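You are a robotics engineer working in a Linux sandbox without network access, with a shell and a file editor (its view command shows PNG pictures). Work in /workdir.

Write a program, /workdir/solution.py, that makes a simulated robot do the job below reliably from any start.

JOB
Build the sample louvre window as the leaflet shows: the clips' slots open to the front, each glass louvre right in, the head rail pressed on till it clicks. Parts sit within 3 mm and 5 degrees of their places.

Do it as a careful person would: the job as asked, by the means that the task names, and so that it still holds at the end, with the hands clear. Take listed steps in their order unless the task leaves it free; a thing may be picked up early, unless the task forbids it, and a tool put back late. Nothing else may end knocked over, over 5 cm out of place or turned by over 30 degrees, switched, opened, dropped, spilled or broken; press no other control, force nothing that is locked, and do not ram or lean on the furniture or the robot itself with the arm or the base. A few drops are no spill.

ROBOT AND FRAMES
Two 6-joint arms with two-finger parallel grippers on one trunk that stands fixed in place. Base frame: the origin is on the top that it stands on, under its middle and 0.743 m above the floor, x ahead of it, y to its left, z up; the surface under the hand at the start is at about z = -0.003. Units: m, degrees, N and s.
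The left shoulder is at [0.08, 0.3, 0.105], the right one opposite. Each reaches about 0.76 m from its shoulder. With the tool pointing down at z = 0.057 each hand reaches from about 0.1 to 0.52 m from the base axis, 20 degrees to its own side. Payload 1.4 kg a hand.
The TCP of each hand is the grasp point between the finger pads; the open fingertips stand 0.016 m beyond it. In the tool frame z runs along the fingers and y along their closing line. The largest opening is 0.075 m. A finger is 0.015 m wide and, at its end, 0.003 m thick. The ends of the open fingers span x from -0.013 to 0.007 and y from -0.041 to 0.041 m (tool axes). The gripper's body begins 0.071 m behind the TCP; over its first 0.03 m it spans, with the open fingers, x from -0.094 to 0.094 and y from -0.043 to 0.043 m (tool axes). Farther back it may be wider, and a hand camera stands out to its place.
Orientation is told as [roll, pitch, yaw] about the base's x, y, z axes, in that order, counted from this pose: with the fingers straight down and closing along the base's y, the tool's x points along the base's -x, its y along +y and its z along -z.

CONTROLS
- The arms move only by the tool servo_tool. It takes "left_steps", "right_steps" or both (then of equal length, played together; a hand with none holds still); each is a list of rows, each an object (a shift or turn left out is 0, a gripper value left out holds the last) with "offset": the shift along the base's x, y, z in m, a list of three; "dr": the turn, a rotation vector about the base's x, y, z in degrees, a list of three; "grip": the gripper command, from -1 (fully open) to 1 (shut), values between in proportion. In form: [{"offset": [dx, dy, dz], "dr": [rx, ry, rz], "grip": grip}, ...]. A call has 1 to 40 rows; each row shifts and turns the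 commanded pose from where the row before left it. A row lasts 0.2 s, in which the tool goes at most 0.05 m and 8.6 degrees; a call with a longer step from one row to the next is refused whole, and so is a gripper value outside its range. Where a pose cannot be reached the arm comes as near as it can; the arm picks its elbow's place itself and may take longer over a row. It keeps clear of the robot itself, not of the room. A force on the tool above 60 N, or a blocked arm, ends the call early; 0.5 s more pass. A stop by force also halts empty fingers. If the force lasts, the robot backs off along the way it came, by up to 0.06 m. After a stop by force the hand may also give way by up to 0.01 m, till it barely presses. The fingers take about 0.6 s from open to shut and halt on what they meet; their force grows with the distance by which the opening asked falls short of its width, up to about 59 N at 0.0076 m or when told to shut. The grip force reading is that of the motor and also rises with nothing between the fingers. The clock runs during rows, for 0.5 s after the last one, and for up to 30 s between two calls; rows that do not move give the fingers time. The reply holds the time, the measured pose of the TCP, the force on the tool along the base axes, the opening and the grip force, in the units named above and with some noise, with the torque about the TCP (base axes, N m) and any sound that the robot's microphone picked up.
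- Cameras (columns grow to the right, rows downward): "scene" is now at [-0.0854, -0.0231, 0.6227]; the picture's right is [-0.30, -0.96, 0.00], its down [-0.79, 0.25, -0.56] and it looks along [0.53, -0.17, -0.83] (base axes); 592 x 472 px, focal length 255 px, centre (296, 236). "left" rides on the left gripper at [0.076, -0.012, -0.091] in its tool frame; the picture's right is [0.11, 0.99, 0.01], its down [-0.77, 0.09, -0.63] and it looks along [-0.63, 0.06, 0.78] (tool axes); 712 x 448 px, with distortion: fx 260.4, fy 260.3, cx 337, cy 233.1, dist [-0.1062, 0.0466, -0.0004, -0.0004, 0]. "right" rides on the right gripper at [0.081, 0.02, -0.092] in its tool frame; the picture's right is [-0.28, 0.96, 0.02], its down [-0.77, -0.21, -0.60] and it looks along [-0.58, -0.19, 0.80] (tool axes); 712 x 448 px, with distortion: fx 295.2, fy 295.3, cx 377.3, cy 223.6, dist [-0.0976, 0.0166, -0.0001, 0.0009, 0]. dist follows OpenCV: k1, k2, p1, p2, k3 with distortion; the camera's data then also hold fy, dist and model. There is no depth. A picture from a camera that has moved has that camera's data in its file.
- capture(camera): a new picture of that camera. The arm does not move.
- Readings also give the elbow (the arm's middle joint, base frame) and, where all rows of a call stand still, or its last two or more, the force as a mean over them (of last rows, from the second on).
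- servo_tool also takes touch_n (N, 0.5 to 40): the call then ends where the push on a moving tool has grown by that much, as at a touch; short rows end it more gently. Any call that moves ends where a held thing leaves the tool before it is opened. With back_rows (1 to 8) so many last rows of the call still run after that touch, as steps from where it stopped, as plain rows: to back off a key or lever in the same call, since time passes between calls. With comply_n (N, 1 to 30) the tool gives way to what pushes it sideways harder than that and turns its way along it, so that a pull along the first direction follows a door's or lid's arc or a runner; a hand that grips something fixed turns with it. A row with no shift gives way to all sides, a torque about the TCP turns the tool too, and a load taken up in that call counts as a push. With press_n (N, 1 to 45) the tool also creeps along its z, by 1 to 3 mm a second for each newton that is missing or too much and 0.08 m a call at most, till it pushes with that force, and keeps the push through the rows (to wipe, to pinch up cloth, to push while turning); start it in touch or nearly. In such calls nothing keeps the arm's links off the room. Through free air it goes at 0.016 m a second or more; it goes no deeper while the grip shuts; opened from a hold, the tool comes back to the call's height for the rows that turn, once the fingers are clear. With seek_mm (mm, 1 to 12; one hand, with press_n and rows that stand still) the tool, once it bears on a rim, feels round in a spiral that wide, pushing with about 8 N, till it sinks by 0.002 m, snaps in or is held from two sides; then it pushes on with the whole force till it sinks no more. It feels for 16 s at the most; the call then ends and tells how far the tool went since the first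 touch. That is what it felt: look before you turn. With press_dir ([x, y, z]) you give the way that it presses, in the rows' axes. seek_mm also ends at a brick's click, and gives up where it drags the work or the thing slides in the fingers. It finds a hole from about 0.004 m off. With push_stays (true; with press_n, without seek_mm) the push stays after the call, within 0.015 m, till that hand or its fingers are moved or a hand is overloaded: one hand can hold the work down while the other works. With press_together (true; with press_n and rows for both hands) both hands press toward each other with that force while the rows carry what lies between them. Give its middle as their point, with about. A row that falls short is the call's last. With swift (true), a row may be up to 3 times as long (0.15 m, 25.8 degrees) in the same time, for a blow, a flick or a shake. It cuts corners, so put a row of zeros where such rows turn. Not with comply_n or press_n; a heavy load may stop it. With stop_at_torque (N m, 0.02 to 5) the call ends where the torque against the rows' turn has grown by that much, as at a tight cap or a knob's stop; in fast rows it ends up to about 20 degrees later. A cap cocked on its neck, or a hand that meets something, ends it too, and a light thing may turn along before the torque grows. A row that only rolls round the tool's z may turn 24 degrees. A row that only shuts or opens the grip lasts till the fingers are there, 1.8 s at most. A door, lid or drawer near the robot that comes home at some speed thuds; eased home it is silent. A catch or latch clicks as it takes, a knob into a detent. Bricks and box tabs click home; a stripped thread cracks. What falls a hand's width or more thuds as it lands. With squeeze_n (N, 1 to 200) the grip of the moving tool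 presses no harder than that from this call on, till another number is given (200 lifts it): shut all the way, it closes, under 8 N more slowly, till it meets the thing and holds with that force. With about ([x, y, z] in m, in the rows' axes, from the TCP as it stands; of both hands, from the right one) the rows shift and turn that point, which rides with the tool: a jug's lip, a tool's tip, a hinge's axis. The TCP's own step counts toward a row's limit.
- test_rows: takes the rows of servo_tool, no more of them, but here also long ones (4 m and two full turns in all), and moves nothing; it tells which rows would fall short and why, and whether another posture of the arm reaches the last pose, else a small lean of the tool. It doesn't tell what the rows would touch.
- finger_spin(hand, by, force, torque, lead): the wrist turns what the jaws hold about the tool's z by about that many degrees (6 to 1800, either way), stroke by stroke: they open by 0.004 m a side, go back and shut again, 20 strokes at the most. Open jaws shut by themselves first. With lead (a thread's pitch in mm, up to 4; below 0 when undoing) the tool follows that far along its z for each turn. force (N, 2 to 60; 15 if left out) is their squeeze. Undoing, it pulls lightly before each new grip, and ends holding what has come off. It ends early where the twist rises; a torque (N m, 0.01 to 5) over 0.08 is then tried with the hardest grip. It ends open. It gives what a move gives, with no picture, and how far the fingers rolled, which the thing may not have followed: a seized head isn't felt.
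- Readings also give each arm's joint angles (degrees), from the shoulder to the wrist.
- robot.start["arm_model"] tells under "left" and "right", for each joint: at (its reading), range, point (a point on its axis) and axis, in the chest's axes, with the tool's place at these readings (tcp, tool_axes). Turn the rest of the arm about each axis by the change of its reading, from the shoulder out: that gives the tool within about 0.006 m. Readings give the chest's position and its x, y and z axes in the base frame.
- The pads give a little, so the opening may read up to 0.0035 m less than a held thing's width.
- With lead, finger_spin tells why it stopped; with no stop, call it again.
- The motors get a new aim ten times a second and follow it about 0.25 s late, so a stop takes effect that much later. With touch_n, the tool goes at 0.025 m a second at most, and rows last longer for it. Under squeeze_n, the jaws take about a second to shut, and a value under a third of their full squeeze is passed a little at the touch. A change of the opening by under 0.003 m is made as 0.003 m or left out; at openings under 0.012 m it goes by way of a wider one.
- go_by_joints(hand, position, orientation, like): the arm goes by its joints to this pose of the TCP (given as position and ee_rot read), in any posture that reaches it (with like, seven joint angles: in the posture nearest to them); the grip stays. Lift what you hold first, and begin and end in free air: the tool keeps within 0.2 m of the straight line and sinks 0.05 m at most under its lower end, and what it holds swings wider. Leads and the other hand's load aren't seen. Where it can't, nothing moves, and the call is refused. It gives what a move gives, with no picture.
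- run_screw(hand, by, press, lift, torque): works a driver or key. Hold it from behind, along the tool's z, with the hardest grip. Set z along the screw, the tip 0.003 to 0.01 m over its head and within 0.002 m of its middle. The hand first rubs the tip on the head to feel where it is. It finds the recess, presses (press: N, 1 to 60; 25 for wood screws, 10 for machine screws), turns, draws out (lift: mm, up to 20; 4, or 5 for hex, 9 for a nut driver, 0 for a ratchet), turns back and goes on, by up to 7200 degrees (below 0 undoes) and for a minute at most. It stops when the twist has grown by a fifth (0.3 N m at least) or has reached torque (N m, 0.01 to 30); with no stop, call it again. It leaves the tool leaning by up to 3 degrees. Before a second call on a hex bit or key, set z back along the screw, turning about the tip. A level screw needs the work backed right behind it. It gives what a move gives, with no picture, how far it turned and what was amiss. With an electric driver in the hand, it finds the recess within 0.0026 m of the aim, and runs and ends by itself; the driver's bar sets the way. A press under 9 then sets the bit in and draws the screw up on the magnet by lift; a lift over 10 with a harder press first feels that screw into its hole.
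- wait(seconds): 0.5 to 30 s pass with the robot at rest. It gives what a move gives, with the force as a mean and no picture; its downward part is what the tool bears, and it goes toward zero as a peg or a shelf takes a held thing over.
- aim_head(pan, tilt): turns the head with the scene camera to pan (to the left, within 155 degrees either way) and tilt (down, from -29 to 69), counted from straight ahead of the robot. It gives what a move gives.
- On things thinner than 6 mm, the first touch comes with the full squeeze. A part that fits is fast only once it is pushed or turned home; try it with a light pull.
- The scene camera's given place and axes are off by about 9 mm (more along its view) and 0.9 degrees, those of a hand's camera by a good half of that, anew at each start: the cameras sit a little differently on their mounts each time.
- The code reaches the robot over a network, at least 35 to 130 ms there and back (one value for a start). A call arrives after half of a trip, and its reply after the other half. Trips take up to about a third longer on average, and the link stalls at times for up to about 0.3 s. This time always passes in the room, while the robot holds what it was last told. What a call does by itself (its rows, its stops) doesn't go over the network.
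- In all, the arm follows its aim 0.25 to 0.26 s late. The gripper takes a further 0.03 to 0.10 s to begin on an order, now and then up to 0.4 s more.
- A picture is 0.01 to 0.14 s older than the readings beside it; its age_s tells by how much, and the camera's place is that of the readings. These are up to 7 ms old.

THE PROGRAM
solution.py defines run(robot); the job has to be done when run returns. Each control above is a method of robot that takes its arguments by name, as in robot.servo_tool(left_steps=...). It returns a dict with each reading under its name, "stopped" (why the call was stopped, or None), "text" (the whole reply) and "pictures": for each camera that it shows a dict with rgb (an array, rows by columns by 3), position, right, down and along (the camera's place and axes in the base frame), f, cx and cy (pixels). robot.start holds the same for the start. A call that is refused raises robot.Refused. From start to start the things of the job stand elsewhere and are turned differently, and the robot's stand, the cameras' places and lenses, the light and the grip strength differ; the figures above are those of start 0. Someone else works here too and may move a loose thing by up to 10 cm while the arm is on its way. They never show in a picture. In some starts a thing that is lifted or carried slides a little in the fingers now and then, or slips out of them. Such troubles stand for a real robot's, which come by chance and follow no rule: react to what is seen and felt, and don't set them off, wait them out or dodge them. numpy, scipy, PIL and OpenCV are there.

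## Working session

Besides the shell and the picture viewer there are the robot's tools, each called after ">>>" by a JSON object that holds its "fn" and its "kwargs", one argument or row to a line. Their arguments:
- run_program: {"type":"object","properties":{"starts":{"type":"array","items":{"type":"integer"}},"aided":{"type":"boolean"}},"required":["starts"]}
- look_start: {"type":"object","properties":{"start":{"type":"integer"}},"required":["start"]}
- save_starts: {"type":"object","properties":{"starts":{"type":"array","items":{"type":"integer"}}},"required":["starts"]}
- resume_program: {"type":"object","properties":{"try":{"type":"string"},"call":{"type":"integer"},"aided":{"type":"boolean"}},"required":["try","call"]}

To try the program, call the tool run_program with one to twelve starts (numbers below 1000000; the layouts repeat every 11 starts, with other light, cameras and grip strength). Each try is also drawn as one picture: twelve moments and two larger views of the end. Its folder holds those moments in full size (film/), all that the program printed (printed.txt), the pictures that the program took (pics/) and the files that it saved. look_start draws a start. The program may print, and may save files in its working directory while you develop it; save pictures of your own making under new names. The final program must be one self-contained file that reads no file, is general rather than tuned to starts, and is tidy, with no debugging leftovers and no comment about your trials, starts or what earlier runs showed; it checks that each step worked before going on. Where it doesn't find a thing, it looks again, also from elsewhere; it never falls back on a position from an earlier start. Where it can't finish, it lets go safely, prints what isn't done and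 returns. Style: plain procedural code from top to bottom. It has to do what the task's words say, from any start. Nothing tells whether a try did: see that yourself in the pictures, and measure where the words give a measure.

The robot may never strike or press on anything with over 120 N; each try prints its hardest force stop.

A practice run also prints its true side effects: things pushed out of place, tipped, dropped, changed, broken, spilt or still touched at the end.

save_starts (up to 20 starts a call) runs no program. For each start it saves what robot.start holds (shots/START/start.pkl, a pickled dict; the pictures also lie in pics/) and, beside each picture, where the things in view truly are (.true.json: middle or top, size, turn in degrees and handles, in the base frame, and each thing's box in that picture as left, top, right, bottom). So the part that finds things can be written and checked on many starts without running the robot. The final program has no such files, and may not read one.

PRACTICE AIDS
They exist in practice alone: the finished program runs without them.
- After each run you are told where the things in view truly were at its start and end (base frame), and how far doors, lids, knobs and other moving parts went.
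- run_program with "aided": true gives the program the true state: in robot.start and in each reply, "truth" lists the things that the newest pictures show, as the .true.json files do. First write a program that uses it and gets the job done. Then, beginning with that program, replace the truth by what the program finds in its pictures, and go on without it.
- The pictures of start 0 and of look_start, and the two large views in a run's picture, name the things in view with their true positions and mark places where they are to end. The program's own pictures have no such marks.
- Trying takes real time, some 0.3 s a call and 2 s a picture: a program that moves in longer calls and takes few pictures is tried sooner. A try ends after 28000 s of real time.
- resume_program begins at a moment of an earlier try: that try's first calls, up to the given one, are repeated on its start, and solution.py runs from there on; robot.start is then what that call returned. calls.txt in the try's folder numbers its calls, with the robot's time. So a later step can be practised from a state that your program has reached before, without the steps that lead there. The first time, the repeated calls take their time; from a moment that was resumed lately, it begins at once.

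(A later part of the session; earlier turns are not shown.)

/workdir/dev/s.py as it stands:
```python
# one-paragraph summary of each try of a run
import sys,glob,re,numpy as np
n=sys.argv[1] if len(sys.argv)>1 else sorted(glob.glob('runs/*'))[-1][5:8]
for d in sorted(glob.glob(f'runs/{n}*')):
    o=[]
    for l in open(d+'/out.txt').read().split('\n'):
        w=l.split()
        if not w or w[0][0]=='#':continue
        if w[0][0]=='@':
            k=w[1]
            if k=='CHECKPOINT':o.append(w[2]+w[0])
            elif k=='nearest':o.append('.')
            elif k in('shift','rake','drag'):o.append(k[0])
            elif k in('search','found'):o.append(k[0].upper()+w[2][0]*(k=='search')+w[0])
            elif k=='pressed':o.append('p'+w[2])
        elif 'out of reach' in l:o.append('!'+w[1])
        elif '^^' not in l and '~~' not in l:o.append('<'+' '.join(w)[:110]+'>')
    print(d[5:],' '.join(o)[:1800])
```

```bash
cd /workdir && python dev/s.py 064; for s in 80 86 89; do echo == $s; cat runs/064_start$s/printed.txt | tail -12; done
```

```text
064_start79 survey@44 d frame@56 s . L0@102 . R0@131 . G0@162 s . L1@208 . R1@239 . G1@268 s . L2@315 . R2@344 . G2@372 . L3@399 s . R3@440 . G3@468 s . p12 <!! 520 ['snap']> p20 <The window is built.> <cpu 98 real 1325 calls 530>
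064_start80 survey@44 s d d d Sf@88 F@92 s Sr@95 F@98 d Sf@102 F@109 d frame@123 <Trying again: the left clip did not get to the frame> Sf@133 F@136 . L0@177 s . R0@222 . G0@252 s Sl@255 F@288 s . L1@334 s Sr@351 F@357 . R1@388 . G1@421 s s . L2@479 s . R2@523 . G2@551 <Trying again: can't get hold of a left clip> Sf@553 F@560 <Trying again: can't get hold of a left clip> Sf@564 F@571 <Trying again: can't get hold of a left clip> Sf@575 F@590 <Trying again: can't get hold of a left clip> Sf@594 F@601 <The window is not finished: can't get hold of a left clip. Parts found but not fitted: ['head rail', 'left cli> <cpu 224 real 1349 calls 606>
064_start81 survey@44 d d d d d frame@108 . L0@138 . <!! 164 ['thud']> R0@167 . G0@196 s . L1@242 s <Trying again: the right clip or the frame is out of place> Sf@271 F@274 Sr@286 F@292 . R1@321 <Trying again: the louvre or the frame is out of place> Sf@336 F@340 . G1@363 s . . . . <Trying again: the left clip does not go in> Sf@437 F@440 . L2@483 s <!! 490 ['the right upper arm leant on something, up to 4 N']> . R2@528 . G2@557 s . L3@599 s . R3@643 . G3@673 r Sh@682 F@686 . p12 <!! 725 ['snap']> p20 <The window is built.> <cpu 144 real 1608 calls 735>
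064_start82 survey@40 d frame@52 . L0@83 s . R0@133 . G0@161 . L1@192 s . R1@239 . G1@267 s . L2@311 s . R2@359 . G2@391 s . L3@432 s . R3@474 . G3@503 s . p12 <!! 563 ['snap']> p40 <The window is built.> <cpu 106 real 1395 calls 573>
064_start83 survey@44 s d frame@70 . L0@106 . R0@135 . G0@165 . . L1@216 . R1@245 . G1@274 . L2@304 s . R2@349 . G2@378 s . L3@417 s . R3@459 . G3@489 r Sh@497 F@501 . p12 <!! 535 ['snap']> p8 <The window is built.> <cpu 107 real 1336 calls 545>
064_start84 survey@44 s Sl@47 F@51 s d frame@79 . L0@121 . <!! 146 ['thud']> R0@149 . G0@178 s . L1@232 s . R1@276 . G1@305 s s . L2@362 s . R2@409 . G2@437 s . L3@479 s . R3@522 . G3@552 s . p12 <!! 611 ['snap']> p40 <The window is built.> <cpu 116 real 1404 calls 621>
064_start85 survey@45 d frame@60 . L0@92 . R0@123 . G0@153 s . L1@204 s . R1@248 . G1@277 s . L2@321 s . R2@363 . G2@392 s . . L3@447 s . R3@488 . G3@518 r Sh@527 F@533 s . <!! 568 ['snap']> p12 <The window is built.> <cpu 116 real 1386 calls 582>
064_start86 survey@82 s s d frame@124 . L0@156 . R0@184 . G0@212 . L1@242 . R1@273 . G1@302 s . L2@345 s . R2@387 . G2@416 s . L3@457 r Sr@466 F@472 <Trying again: can't get hold of a right clip> Sf@474 F@481 <Trying again: can't get hold of a right clip> Sf@485 F@492 <Trying again: can't get hold of a right clip> Sf@496 F@503 <Trying again: can't get hold of a right clip> Sf@507 F@514 <The window is not finished: can't get hold of a right clip. Parts found but not fitted: ['head rail', 'right c> <cpu 122 real 1235 calls 519>
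064_start87 survey@47 s d d frame@88 . L0@120 Sr@123 F@127 . <!! 153 ['thud']> R0@156 . G0@184 s . L1@229 s . R1@273 . G1@303 s . L2@348 s s . R2@409 . G2@437 s s . L3@494 r Sr@502 F@506 s s . R3@562 . G3@591 r Sh@601 F@604 r Sh@607 F@610 r Sh@618 F@621 r Sh@631 F@634 r Sh@643 F@646 r Sh@654 F@657 r Sh@665 F@668 s . p12 <!! 720 ['snap']> p16 <The window is built.> <cpu 220 real 1657 calls 730>
064_start88 survey@34 d frame@48 . L0@81 . R0@110 . G0@140 . L1@175 s . R1@221 . G1@251 s . L2@297 s . R2@342 . G2@371 s . L3@413 s . R3@454 . G3@484 s . <!! 520 ['snap']> p12 <The window is built.> <cpu 93 real 1275 calls 534>
064_start89 survey@59 d frame@71 . L0@104 . R0@134 . G0@162 s . . . . <Trying again: the left clip does not go in> Sf@234 F@237 . L1@278 . R1@309 . G1@338 s . L2@383 s . R2@429 . G2@463 s s . L3@528 s . . . . <Trying again: the right clip does not go in> Sf@606 F@610 . R3@648 <!! 654 ['stopped in row 5 (left hand): the held thing left the tool; the commanded pose is now the measured on> <Trying again: the louvre slipped out of the fingers> Sf@656 F@660 Sl@660 <The window is not finished: a fallen louvre is not to be found. Parts found but not fitted: ['head rail', 'lou> <cpu 231 real 1645 calls 667>
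064_start90 survey@41 d frame@55 s . L0@101 . R0@132 . G0@161 s Sl@164 F@168 s . L1@214 . R1@244 . G1@273 s . L2@319 . R2@348 . G2@377 . L3@404 s . R3@451 . G3@480 s . p12 <!! 539 ['snap']> p40 <The window is built.> <cpu 101 real 1348 calls 549>
== 80
== 86
== 89
```

```bash
cd /workdir && cat src/f.py
```

```text
# ------------------------------------------------------------------ picking and placing


def width_across(thing, grip):
    """Width of a thing between the fingers."""
    body = grid(*thing.kind.hull[-1].reshape(3, 2))
    return np.ptp(body @ grip[:3, 1]) * size()


def opening_for(thing, grip):
    return min(75, width_across(thing, grip) + 22)


def scaled(m):
    m = np.array(m)
    m[..., :3, 3] *= size()
    return m


def before(arm, m, distance=45):
    """Where the tool stands before it goes in to grip; high up, the wrist has to lean outward."""
    m = pose(Z * distance / 2) @ m @ pose(-Z * distance * 0.7)
    for _ in range(distance // 15):
        q = solve(arm, m)
        lean = np.clip(q[..., 3:4] - 82, 0, 8) * -0.8
        m = plus(m, np.concatenate([0 * q[..., :3], apply(spin(Z, q[..., 0]), Y) * lean], -1))
    return m


def untried(arm, poses):
    """Which of these tool poses are unlike all at which a grip has failed."""
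    return np.all([abs(solve(arm, poses) - q).max(1) > 7 for q in arm.failed], 0)


def ease(arm, thing, at, grips):
    """Free space for each grip on a thing at that pose; below zero if it can't be had."""
    poses = at @ grips
    gap = np.full(len(poses), -1.0)
    i = np.flatnonzero((poses[:, 2, 2] < -0.4) & among(held(arm), (None, thing)))
    for back in (0, 45):
        i = i[leeway(solve(arm, before(arm, poses[i], back))) > 3] if len(i) else i
    gap[i] = 20
    for back in (0, 22, 45):
        if len(i):
            free = clearance(arm, solve(arm, before(arm, poses[i], back)), opening_for(thing, grips[0]), [thing])
            gap[i] = np.minimum(gap[i], free - 2)
            i = i[gap[i] > 0]
    return np.where(untried(arm, poses), gap, -1)


def check(arm, *things, sigmas=None):
    """Takes a picture with that hand and says whether all these things are where they should be."""
    shot = take(arm)
    return all([observe(shot, t, SLIP if is_arm(t.on) else loose(4, 3) if sigmas is None else sigmas)
                for t in things])


SLIP = np.array([3, 0.5, 3, 1, 6, 1])


def holds(arm, thing):
    return abs(arm.width - width_across(thing, inv(thing.pose))) < 4


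def above(arm, m):
    """Where the tool takes a thing that it lifts: straight up, if it can."""
    return pose(Z * 40) @ m if leeway(solve(arm, pose(Z * 40) @ m)) > 3 else before(arm, m)


def approach(arm, thing, grip, opening):
    """Takes the empty hand to a grip. False if there is no way or the thing isn't there."""
    set_opening(arm, opening)
    if not travel(arm, solve(arm, before(arm, place(thing) @ grip))):
        return False
    if not check(arm, thing):
        search(thing)
        return False
    target = place(thing) @ grip
    glide(arm, before(arm, target, 22), target, step=12)
    settle(arm, target, 2.5, 2)
    if norm(minus(target, tool(arm))) < 9:
        return True
    print("short", minus(target, tool(arm)))  # dev
    arm.failed.append(solve(arm, target))
    glide(arm, before(arm, target), step=12)
    return False


def pick(arm, thing, grip):
    """Grips a thing and lifts it. False, with the hand empty, if that fails."""
    if not approach(arm, thing, grip, opening_for(thing, grip)):
        return False
    target, thing.home = place(thing) @ grip, (thing.on, inv(place(thing.on)) @ place(thing))
    set_opening(arm, 0)
    put(thing, arm, target @ inv(grip), (1.5, 1.5, 1.5, 1, 1.5, 1))
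    thing.pose[1, 3] = inv(grip)[1, 3]
    note("picked", thing.kind.name, arm.width, minus(target, tool(arm)))  # dev
    if holds(arm, thing) and thing is not W.frame:
        glide(arm, above(arm, target), step=10)
    if holds(arm, thing) and check(arm, thing):
        note("grip", minus(inv(tool(arm)) @ place(thing), inv(grip)))  # dev
        return True
    arm.failed.append(solve(arm, target))
    if holds(arm, thing):
        glide(arm, target, step=12)
    let_go(arm, thing, target @ inv(grip))
    return False


def carrying(arm, at):
    """The tool pose that brings what the hand holds to this pose."""
    return at @ inv(place(held(arm))) @ tool(arm)


def let_go(arm, thing, at):
    """Opens the hand on a thing that rests at that pose, backs off and sees where it is."""
    set_opening(arm, opening_for(thing, inv(thing.pose)))
    put(thing, thing.home[0], at, loose(3, 3))
    glide(arm, before(arm, tool(arm), 22), before(arm, tool(arm)), step=15)
    if not check(arm, thing, sigmas=loose(8, 10)):
        search(thing)


def set_down(arm, at):
    thing = held(arm)
    if not travel(arm, solve(arm, above(arm, carrying(arm, at)))):
        raise Trouble("no way to set down the " + thing.kind.name)
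    check(arm, thing)
    glide(arm, pose(Z * 3) @ carrying(arm, at), step=12)
    settle(arm, carrying(arm, at), 1.5, 1)
    let_go(arm, thing, at)


def free_spots(thing, avoid):
    """Places on the table with room for a thing, the handiest first, clear of these poses of the frame."""
    spots = grid(range(120, 640, 20), range(-560, 200, 20), 15)
    spots = spots[[cv2.pointPolygonTest(W.top, (x, y), True) > 30 for x, y, _ in spots]]
    gap = np.minimum(room(spots, 0, [thing], thing.kind.radius + 50), box_distance(PLATES, spots))
    for at in avoid:
        gap = np.minimum(gap, box_distance(FRAME.hull * size(), apply(inv(at), spots)) - 25)
    reach = norm((spots - W.right.shoulder)[:, :2], axis=1)
    cost, chosen = norm(spots - middle(thing), axis=1) / 12 + ((reach - 380) / 25) ** 2 - gap, []
    for i in np.argsort(cost):
        if gap[i] > 38 and all(norm(spots[i, :2] - c) > 60 for c in chosen):
            chosen.append(spots[i, :2])
    return chosen[:10]


def plan_move(thing, avoid):
    """First step (arm, grip, new pose) of the regrips that lead to one of the right hand's final grips."""
    grips, finals = scaled(thing.kind.grips), final_grips(thing.kind)
    bias = np.tile(np.linspace(0, 14, len(grips)), 2) + np.repeat([6, 0], len(grips))

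    def options(at):
        return np.concatenate([ease(arm, thing, at, grips) for arm in W.arms])

    now = options(place(thing))
    faces = thing.kind.faces[:1 if place(thing)[2, 2] > 0.9 else None]
    for spot in free_spots(thing, avoid) if now.max() > 0 else ():
        poses = np.concatenate([resting(thing.kind, spot, np.arange(0, 360, 20), face) for face in faces])
        value = np.array([ease(W.right, thing, at, finals).max() for at in poses])
        if value.max() <= 0:
            continue
        twist = [abs(solve(W.right, at @ finals)[:, 5]).min() for at in poses]
        value = np.where(value > 0, value - np.divide(twist, 8), -np.inf)
        table = np.array([options(at) for at in poses])
        table = np.where(table > 0, table / 2 - bias / 2 - 30, -np.inf)
        for _ in range(4):
            onward = table + value[:, None]
            value = np.maximum(value, (table + onward.max(0)).max(1))
        onward += np.where(now > 0, now - bias, -np.inf)
        if np.isfinite(onward.max()):
            i, j = np.unravel_index(onward.argmax(), onward.shape)
            return W.arms[j // len(grips)], grips[j % len(grips)], poses[i]
    return None


def shift(thing, avoid=()):
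    """Sets a thing down where it is better to take. False if no hand can do that."""
    move = plan_move(thing, avoid)
    if move:
        arm, grip, at = move
        note("shift", thing.kind.name, thing.number, arm.name, middle(thing), at[:2, 3], yaw_of(at))  # dev
        if pick(arm, thing, grip):
            set_down(arm, at)
        if arm is W.left:
            rest(arm)
    return bool(move)


def plan_rake(thing, pinch):
    """Tool poses that pull a thing toward the right shoulder as far as there is room, or None."""
    arm, ways = W.right, []
    top = apply(place(thing), thing.kind.corners * size())[:, 2].max()
    outward = spin(Z, np.degrees(np.arctan2(*(middle(thing) - arm.shoulder)[1::-1])))
    tilts, rolls = grid(range(20, 72, 3), (0, 15, -15, 30, -30) if pinch else (0, 30, -30, 60, -60)).T
    hands = np.concatenate([outward @ spin(Z, swing) @ spin(Y, 180 - tilts) @ spin(Z, rolls, -15 * Z)
                            for swing in (0, 20, -20)])
    for x, beyond, veer in grid((-95, 95) if thing is W.rail else 0, (7, 0, -7) if pinch else (34, 26, 18, 10),
                                (0, -15, 15, -30, 30, -45, 45)):
        tip = apply(place(thing), (thing.kind.middle + x * X) * size()) + apply(outward, beyond * X)
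        tip[2] = top - 10 * pinch
        tips = apply(spin(Z, veer, tip) @ outward, grid(-np.arange(0, 200 if x else 100, 15), 0, 0))
        free = (room(tips * (1, 1, 0), 30, [thing]) > 0) & (norm(tips - arm.shoulder, axis=1) > 440)
        tips = tips[:3 + np.cumprod(free[3:]).sum()]
        slack = np.min([leeway(solve(arm, before(arm, pose(tip) @ hands, d))) for d in (0, 45)], 0)
        for hand in hands[slack > 3]:
            q = solve(arm, pose(tips) @ hand)
            gaps = np.where(leeway(q) > 3, clearance(arm, q, 70 * pinch, [thing]), 0)
            count = np.cumprod(gaps > 4).sum()
            if count > 2:
                merit = count + beyond + gaps[:count].min() - norm(tip - arm.shoulder) / 40 - abs(veer) / 30
                ways.append((merit, pose(tips[:count]) @ hand))
                if gaps[:count].min() > 12:
                    break
    return max(ways, key=lambda way: way[0])[1] if ways else None


def rake(thing):
    """Pulls a thing nearer that lies too far off: pinched at its top, or else hooked by its far edge."""
    arm = W.right
    for pinch in (False,) if thing is W.rail else (True, False):
        way = plan_rake(thing, pinch) if norm(middle(thing) - arm.shoulder) > 460 else None
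        if way is None:
            continue
        way = inv(place(thing)) @ way
        note("rake", thing.kind.name, pinch, middle(thing), len(way), way[0][:3, 3], solve(arm, place(thing) @ way[0]))  # dev
        if approach(arm, thing, way[0], 70 * pinch):
            way = place(thing) @ way
            set_opening(arm, 0)
            glide(arm, *(pose(Z * (0 if pinch else -14)) @ way), step=8)
            set_opening(arm, 75 * pinch)
            put(thing, None, pose((way[-1] - way[0])[:3, 3] * (1 if pinch else 0.6)) @ place(thing), loose(9, 9))
            glide(arm, pose(Z * 12) @ way[-1], before(arm, way[-1]), step=15)
            search(thing)
        return True
    return False


def fetch(things):
    """Gets one of the things into the right hand with one of its final grips."""
    finals = final_grips(things[0].kind)
    for _ in range(12):
        if held(W.right):
            return held(W.right)
        gaps = np.array([ease(W.right, thing, place(thing), finals) for thing in things])
        if gaps.max() > 0:
            i, j = np.unravel_index(gaps.argmax(), gaps.shape)
            pick(W.right, things[i], finals[j])
        else:
            things.sort(key=lambda t: norm(middle(t) - W.right.shoulder))
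            if not any(map(shift, things)) and not any(map(rake, things)):
                break
    raise Trouble("can't get hold of a " + things[0].kind.name)


# ------------------------------------------------------------------ taking a louvre or the head rail


def way_in(arm, poses, opening):
    """Least free space on a straight way in to each of these tool poses; below zero if there is none."""
    gap = np.full(len(poses), 30.0)
    for back in (0, 10, 20, 35, 55):
        i = np.flatnonzero(gap > 0)
        if len(i):
            q = solve(arm, poses[i] @ pose(-back * Z))
            fine = leeway(q) > 4
            gap[i[~fine]] = -1
            if fine.any():
                gap[i[fine]] = np.minimum(gap[i[fine]], clearance(arm, q[fine], opening))
    return gap


def reach_in(arm, thing, grip, opening):
    """Takes the open fingers straight onto a thing, looking twice on the way."""
    set_opening(arm, opening)
    there = travel(arm, solve(arm, place(thing) @ grip @ pose(-55 * Z)))
    for back in (32, 0):
        if not there or not check(arm, thing):
            arm.failed.append(solve(arm, place(thing) @ grip))
            raise Trouble("the hand did not get to the " + thing.kind.name)
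        target = place(thing) @ grip @ pose(-back * Z)
        glide(arm, target, step=6)
        settle(arm, target, 1.5, 2)


def by_middle(grips):
    """Which of these grips hold a louvre by the middle of a long edge, as it has to be for the frame."""
    return (abs(grips[..., 0, 3]) < 25) & (abs(grips[..., 2, 2]) > 0.92)


def plan_scoop(louvre):
    """The best (arm, grip, slant of the fingers against that grip, opening) for a fallen louvre."""
    points = np.r_[grid((0, -45, 45, -86, 86), 0, (-26, 26)), grid((-89, 89), 0, 0)]
    faces = scaled(np.concatenate([grips_round(point, 0 * X, [0]) for point in points]))
    faces = faces[box_distance(LOUVRE.hull * size(), apply(faces, -17 * Z)) > 0]
    options = [(faces, slant, 22 + 0.35 * abs(slant)) for slant in (0, -12, 12, -24, 24, -34, 34)]
    if 70 * size() < 74.6:
        edges = np.concatenate([grips_round(x * X, 90 * X, [18]) for x in (-40, 40, -60, 60)])
        options.append((edges[abs(edges[:, 1, 2]) > 0.98], 0, 82))
    plans = []
    for arm, (grips, slant, opening) in itertools.product(W.arms, options):
        poses = place(louvre) @ slanted(grips, slant)
        gaps = way_in(arm, poses, opening)
        merits = np.minimum(gaps, 5) - abs(slant) / 12 + (2 if arm is W.right else 4 * by_middle(grips))
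        plans += [(merits[i], arm, grips[i], slant, opening) for i in np.flatnonzero((gaps > 1) & untried(arm, poses))]
    if not plans:
        raise Trouble("no hand can get at the fallen louvre")
    return max(plans, key=lambda plan: plan[0])[1:]


def slanted(grips, slant):
    return grips @ spin(X, slant, 4 * Z) @ pose(-4 * Z)


def scoop(louvre):
    """Picks up a fallen louvre: by its faces where it juts out, or else across its width."""
    arm, grip, slant, opening = plan_scoop(louvre)
    note("scoop", arm.name, grip[:3, 3], grip[:3, 2], slant, opening)  # dev
    W.fallen.append(louvre)
    if opening > 70:
        # One finger goes down beside an edge and slides up to it; that leaves the most room for the other.
        reach_in(arm, louvre, grip @ pose(-8 * Z), opening)
        touch, target = 35 * size() - 39.5, place(louvre) @ grip
        shifts = [(0, touch + 7, -5), (0, touch + 7, 3), (0, touch, 3), (0, touch, 8), (0, touch, 8), (0, -2, 6)]
        glide(arm, *(target @ spin(X, [5, 5, 5, 0, 0, 0], shifts)), step=2)
        set_opening(arm, 0)
    else:
        # Under a light squeeze, the louvre swings into line with the fingers as they rise.
        reach_in(arm, louvre, slanted(grip, slant), opening)
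        target = place(louvre) @ slanted(grip, slant)
        set_opening(arm, 0, squeeze_n=14)
        lowest = [apply(at, LOUVRE.corners * size())[:, 2].min() for at in (place(louvre), target @ inv(grip))]
        glide(arm, pose(Z * max(lowest[0] - lowest[1], 0)) @ target, step=5)
        set_opening(arm, 0, squeeze_n=200)
    arm.failed.append(solve(arm, target))
    note("scooped", arm.width, arm.force)  # dev
    if abs(arm.width - width_across(louvre, grip)) > 4:
        glide(arm, target, step=6)
        set_opening(arm, opening)
        glide(arm, target @ pose(-55 * Z), step=8)
        raise Trouble("the fingers missed the fallen louvre")
    put(W.fallen.pop(), arm, tool(arm) @ inv(grip), SLIP)
    glide(arm, above(arm, tool(arm)), step=6)
    check(arm, louvre)


def hand_over(thing, grips):
    """Passes a thing to the other hand, which takes it with one of these grips."""
    giver, taker, opening = thing.on, other_arm(thing.on), opening_for(thing, grips[0]) + 2
    grips = W.random.choice(grips, 20000)
    poses = pose(W.random.uniform((200, -40, 200), (420, 140, 400), (len(grips), 3)),
                 Rotation.random(len(grips), W.random).as_rotvec(degrees=True))
    giving, taking = solve(giver, carrying(giver, poses)), solve(taker, poses @ grips)
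    slack = np.minimum.reduce([leeway(giving), leeway(taking), giving[:, 1] + 45, taking[:, 1] + 45])
    rest(taker)
    set_opening(taker, opening)
    for i in np.argsort(-slack)[:200]:
        if (slack[i] > 4 and clearance(giver, giving[[i]])[0] > 25 and apart(giver, giving[i], taking[i]) > 6
                and way_in(taker, (poses @ grips)[[i]], opening)[0] > 20 and travel(giver, giving[i])):
            break
    else:
        raise Trouble("the hands can't meet to pass the " + thing.kind.name)
    note("hand_over", giver.name, poses[i][:3, 3], giving[i], taking[i], apart(giver, giving[i], taking[i]))  # dev
    check(giver, thing)
    reach_in(taker, thing, grips[i], opening)
    set_opening(taker, 0)
    if abs(taker.width - width_across(thing, grips[i])) < 3:
        put(thing, taker, tool(taker) @ inv(grips[i]), SLIP / 2)
    free = other_arm(thing.on)
    set_opening(free, free.width + 22)
    glide(free, tool(free) @ pose(-55 * Z), step=8)
    rest(free)
    check(thing.on, thing)


def take_louvre():
    """Gets a louvre into the left hand: first one that has fallen, else the next from the stand."""
    arm, grips = W.left, scaled(LOUVRE.grips)
    for _ in range(8):
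        louvre = held(arm) or held(W.right)
        if louvre and louvre.on is arm and by_middle(inv(place(louvre)) @ tool(arm)):
            return louvre
        if louvre:
            edges = scaled(spin(Y, 90, 62 * X)) @ grips if louvre.on is arm else grips
            hand_over(louvre, np.r_[edges, spin(Y, 180) @ edges])
            continue
        fallen = [t for t in spare(LOUVRE) if t.on is None]
        louvres = fallen or sorted(spare(LOUVRE), key=lambda t: middle(t)[1])
        gaps = np.array([ease(arm, t, place(t), grips) for t in louvres])
        i, j = np.unravel_index(np.minimum(gaps, 5).argmax(), gaps.shape)
        if gaps.max() > 0:
            pick(arm, louvres[i], grips[j])
        elif fallen:
            scoop(fallen[0])
    raise Trouble("can't get hold of a louvre")


def rail_ends(rolls, back, sides=(-1, 1)):
    """Grips near the head rail's ends: from underneath for a roll of 0, from a side for one of 90 degrees."""
    roll, side, tilt, flip = grid(rolls, sides, (40, 25, 55, 10, -5, -20), (0, 180)).T
    return scaled(spin(X, roll, np.outer(side, 78 * X) + 8 * Z) @ spin(Y, -side * tilt) @ spin(Z, flip, -back * Z))


def take_rail():
    """Gets the head rail into the right hand; if it has fallen over, by way of the left one."""
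    rail = W.rail
    if rail.on is None and place(rail)[2, 2] > 0.9:
        return fetch([rail])
    for arm, ends in itertools.product(W.arms, (rail_ends(0, 15), rail_ends((90, -90), 14), rail_ends((90, -90), 23))):
        gaps = ease(arm, rail, place(rail), ends)
        if rail.on is None and gaps.max() > 0:
            pick(arm, rail, ends[np.minimum(gaps, 3).argmax()])
    if rail.on is W.right:
        hand_over(rail, rail_ends(0, 10, -np.sign(inv(rail.pose)[0, 3])))
    if rail.on is W.left:
        hand_over(rail, final_grips(RAIL))
    if rail.on is not W.right:
        raise Trouble("can't get hold of the fallen head rail")
    return rail


# ------------------------------------------------------------------ the frame


def workable(poses, grips):
    """Those of the grips with which the right hand can hold a part at all these poses in the frame."""
    grips, site = scaled(grips), place(W.frame) if on_site(20, 10) else W.site
    slack = np.min([leeway(solve(W.right, site @ at @ grips)) for at in poses], 0)
    return grips[slack >= min(5, slack.max())]


def clip_at(kind, height):
    """Pose in the frame of a clip whose underside is at that nominal height."""
    return scaled(spin(Z, 0 if kind is LEFT_CLIP else 180, (kind.side * CLIP_X, 0, height + CLIP_HEIGHT / 2)))


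def leaning(kind, lean, gap, height):
    """Pose in the frame of a clip that leans on a corner of its foot, so far off the channel's corner."""
    corner = np.array([-17, -12 * kind.side, -20]) * size()
    tilt = pose(corner + (gap, kind.side * gap, height), (8 * kind.side * lean, -11 * lean, 0))
    return clip_at(kind, JAMB_TOP) @ tilt @ pose(-corner)


def final_grips(kind):
    """Across the part's width, with the hand leaning toward the right shoulder once it is in the frame."""
    if kind is RAIL:
        grips = workable([spin(Z, 180, Z * (JAMB_TOP * size() + 35))], spin(Y, [156, 150, 144, 138], Z * 17))
        return np.r_[grips, spin(Z, 180) @ grips]
    turn, x = (180, 13) if kind is LEFT_CLIP else (0, 4)
    return workable([leaning(kind, lean, 2, 22) for lean in (0, 1)],
                    spin(Z, turn, (x, 0, 12)) @ spin(Y, np.arange(154, 130, -4)))


def off_frame(thing, poses):
    """Least distance of a thing from the frame at these poses."""
    points = apply(inv(poses) @ place(thing), thing.kind.points[::10] * size())
    return box_distance(FRAME.hull * size(), points.reshape(-1, 3)).min()


def frame_way():
    """Poses through which to slide the frame: in line with the right arm, its front to the left one."""
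    start, ways = place(W.frame), []
    rim = np.r_[grid(range(-145, 146, 29), (-55, 0, 55), 10), grid((-125, 125), 0, (100, 200))] * size()
    small = spare(LEFT_CLIP, RIGHT_CLIP, RAIL)
    share = np.linspace(0, 1, 25)[:, None]
    far = min(360, 730 - 380 * size())  # the hand has to reach over the farther jamb
    reaches = np.unique(np.maximum(far - np.array([0, 15, 30]), 305))
    for bearing, reach, dx, dy in grid(range(18, 39, 4), reaches, (0, -40, 40), (0, 40, 80)):
        goal = resting(FRAME, apply(spin(Z, bearing, W.right.shoulder), X * reach)[:2], bearing + 180)
        way = pose(np.sin(share * np.pi) * (dx, dy, 0)) @ plus(start, share * minus(goal, start))
        points = apply(way, rim).reshape(-1, 3)
        gap = np.minimum(room(points, 0, small + whole(W.frame)), box_distance(PLATES, points)).min()
        front = room(apply(goal, rim), 0, small + whole(W.frame), 110).min()
        swept = [t for t in small if off_frame(t, way) < 4 or off_frame(t, goal) < 35]
        cost = 3 * max(0, 20 - gap) - front / 7 + 8 * len(swept) + (bearing - 31) ** 2 / 5 + (abs(dx) + dy) / 20
        ways.append((cost, way, swept))
    return min(ways, key=lambda w: w[0])[1:]


def on_site(shift, turn):
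    miss = np.full(6, np.inf) if W.site is None else minus(place(W.frame), W.site)
    return norm(miss[:2]) < shift and abs(miss[5]) < turn


def drag(way):
    """Slides the frame, held by a jamb, as far through these poses as one grip allows."""
    arm, frame = W.right, W.frame
    x, z = (JAMB_X, JAMB_TOP - 36) if spare(LOUVRE) else (JAMB_X + 5, JAMB_TOP - 7)  # clear of the top louvre
    grips = scaled([spin(Z, yaw, (side * x, 0, z)) @ spin(Y, 180 + tilt) for tilt, side, yaw
                    in grid((0, -12, 12, -24, 24, -36, 36, -50), (-1, 1), (0, 180, 90, 270))])
    fine = [(gap > 0) & (leeway(q) > 4) & (clearance(arm, q, 30, whole(frame)) > 8)
            for gap, q in zip(ease(arm, frame, place(frame), grips), (solve(arm, way @ grip) for grip in grips))]
    reached = np.cumprod(fine, 1).sum(1)
    note("drag", reached.max())  # dev
    if reached.max() < 2 or not pick(arm, frame, grips[reached.argmax()]):
        return
    way, grip = way[:reached.max()], inv(way[0]) @ tool(arm)
    glide(arm, *(way[1:] @ grip), step=12)
    aim = way[-1]
    for _ in range(3):
        seen = observe(take(arm), frame, np.full(6, 4.0))
        miss = minus(way[-1], place(frame)) * (1, 1, 0, 0, 0, 1)
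        note("dragged", seen, minus(way[-1], place(frame)))  # dev
        if not seen or max(norm(miss[:2]) / 8, abs(miss[5]) / 3) < 1:
            break
        aim = plus(aim, 0.8 * miss)
        glide(arm, aim @ grip, step=8)
    glide(arm, tool(arm))
    let_go(arm, frame, resting(FRAME, place(frame)[:2, 3], yaw_of(place(frame))))
    note("dragged", minus(place(frame), way[-1]))  # dev


def turn_frame():
    """Clears the way and slides the frame to where both hands can work on it, unless it is there."""
    if on_site(20, 10):
        return
    for _ in range(6):
        way, swept = frame_way()
        W.site = way[-1]
        note("way", way[-1][:2, 3], yaw_of(way[0]), yaw_of(way[-1]), len(swept))  # dev
        for thing in swept:
            if thing is not W.rail:
                shift(thing, way)
        drag(way)
        if on_site(15, 7):
            return
    if not on_site(50, 15):
        raise Trouble("the frame can't be turned toward the hands")
    W.site = place(W.frame)
```

View /workdir/runs/064_start80/film.png

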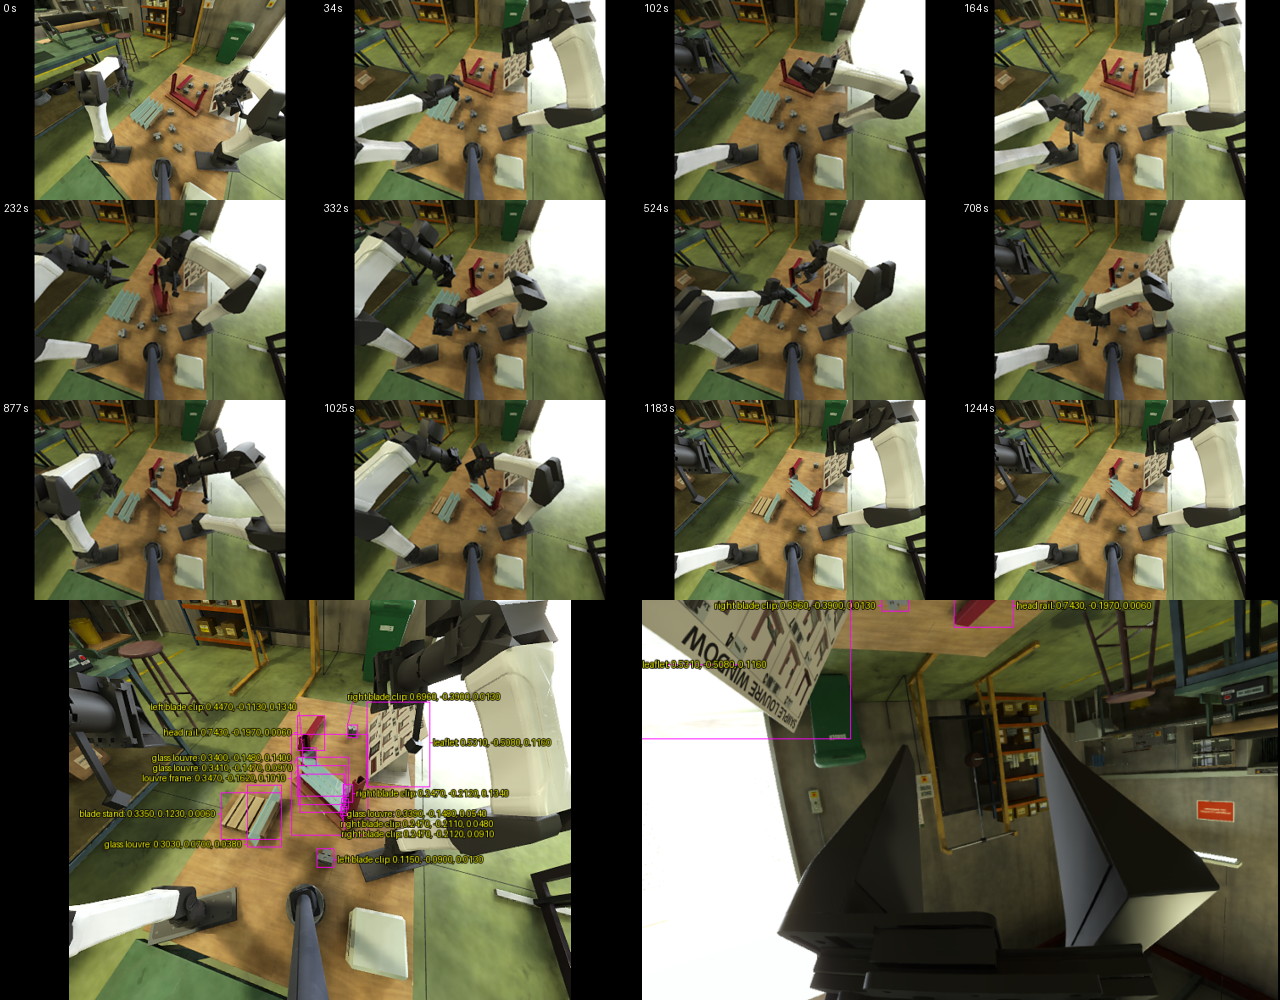

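```bash
cd /workdir && cat dev/rp.py; ls runs/064_start80 | head -30; tail -30 runs/064_start80/out.txt | cut -c1-200
```

```text
# replay(run, ck): continue a run offline from a checkpoint, with that run's own code (own=True) or the present one
exec(open('/workdir/dev/env.py').read())
sys.path.insert(0,'/workdir/dev');import lg
class Re:
    fake=1;Refused=KeyError
    def __init__(s,run,n):s.all=lg.load(run);s.P=lg.pics(run);s.log=s.all[:n+1];s.start=s.all[0][2]
    def __getattr__(s,name):
        def f(**k):
            i=len(s.log)
            if i>=len(s.all) or i>s.until:raise End
            n,kk,r=s.all[i];assert n==name and kk.get('camera')==k.get('camera') and ('left_steps' in k)==('left_steps' in kk),(i,n,name);s.log.append(s.all[i])
            return {'pictures':{k['camera']:dict(r['pictures'][k['camera']],rgb=cv2.imread(s.P[i])[:,:,::-1].copy())}} if n=='capture' else r
        return f
def replay(run,ck,until=9999,own=True):
    import re
    if own:exec(open(f'runs/{run}/solution.py').read().split('# ---- dev wrapper')[0],globals());_KINDS.update({k.name:k for k in(FRAME,CLIP,LEFT_CLIP,RIGHT_CLIP,LOUVRE,RAIL,STAND,FULL_STAND,LEAFLET)})
    n=int(re.search(rf'@(\d+) CHECKPOINT {ck}\n',open(f'runs/{run}/out.txt').read())[1]) if ck else 0
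    R=Re(run,n);R.until=until
    restore(R,f'runs/{run}/ck_{ck}.pkl') if ck else begin(R)
def goto(i):
    "follow the log's readings up to call i and take that picture"
    R=W.robot
    while len(R.log)<i:
        n,k,r=R.all[len(R.log)];R.log.append(0)
        if n!='capture':
            for a in W.arms:moved(a,read_tool(r,a.name));a.width=r[a.name+'_width']*1e3
    return take(getattr(W,R.all[i][1]['camera'],None))
def resumed(run,ck,until=9999,own=True):
    "replay a resumed run; ck = path of the checkpoint it began from"
    if own:exec(open(f'runs/{run}/solution.py').read().split('# ---- dev wrapper')[0],globals());_KINDS.update({k.name:k for k in(FRAME,CLIP,LEFT_CLIP,RIGHT_CLIP,LOUVRE,RAIL,STAND,FULL_STAND,LEAFLET)})
    R=Re(run,0);R.until=until;restore(R,'runs/'+ck)
def show(calls,z=1):
    "draw the fit in observe() at these calls"
    ims={}
    def trace(shot,t,f,su):
        i=len(W.robot.log)-1
        if i in calls:
            im=ims.setdefault(i,draw(shot,z,[]))
            for u in outline(shot,f.pose,t.kind,in_view(shot,t,f.pose))[0]:cv2.circle(im,tuple(np.round((u+.5)*z-.5).astype(int).tolist()),1,(0,255,255),-1)
    globals()['trace']=trace;return ims
calls.txt
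ck_G0.pkl
ck_G1.pkl
ck_G2.pkl
ck_L0.pkl
ck_L1.pkl
ck_L2.pkl
ck_R0.pkl
ck_R1.pkl
ck_R2.pkl
ck_frame.pkl
ck_survey.pkl
film
film.png
log.pkl
out.txt
pics
printed.txt
solution.py
   #569 s frame80 m0.56 n238 s11
  @571 cands [0.82]
   #571 l frame80 m0.68 n631 s5
  @571 found [ 337.78 -146.67   97.42] [  -0.01    0.01 -153.23]
Trying again: can't get hold of a left clip
  @575 search frame [ 337.78 -146.67   97.42]
  @576 cands []
  @577 cands []
  @580 cands [0.67]
   #580 s frame80 m0.56 n247 s7
  @582 cands []
  @584 cands [0.76]
   #584 l frame80 m0.64 n585 s9
  @586 cands []
  @588 cands [0.77]
   #588 l frame80 m0.65 n604 s9
  @590 cands [0.83]
   #590 l frame80 m0.65 n890 s2
  @590 found [ 339.35 -145.61   97.65] [  -0.01    0.02 -153.19]
Trying again: can't get hold of a left clip
  @594 search frame [ 339.35 -145.61   97.65]
  @595 cands []
  @596 cands []
  @599 cands [0.72]
   #599 s frame80 m0.58 n237 s12
  @601 cands [0.81]
   #601 l frame80 m0.67 n821 s2
  @601 found [ 336.71 -147.5    97.69] [  -0.01    0.   -152.68]
The window is not finished: can't get hold of a left clip. Parts found but not fitted: ['head rail', 'left clip', 'right clip', 'louvre'].
cpu 224 real 1349 calls 606
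```

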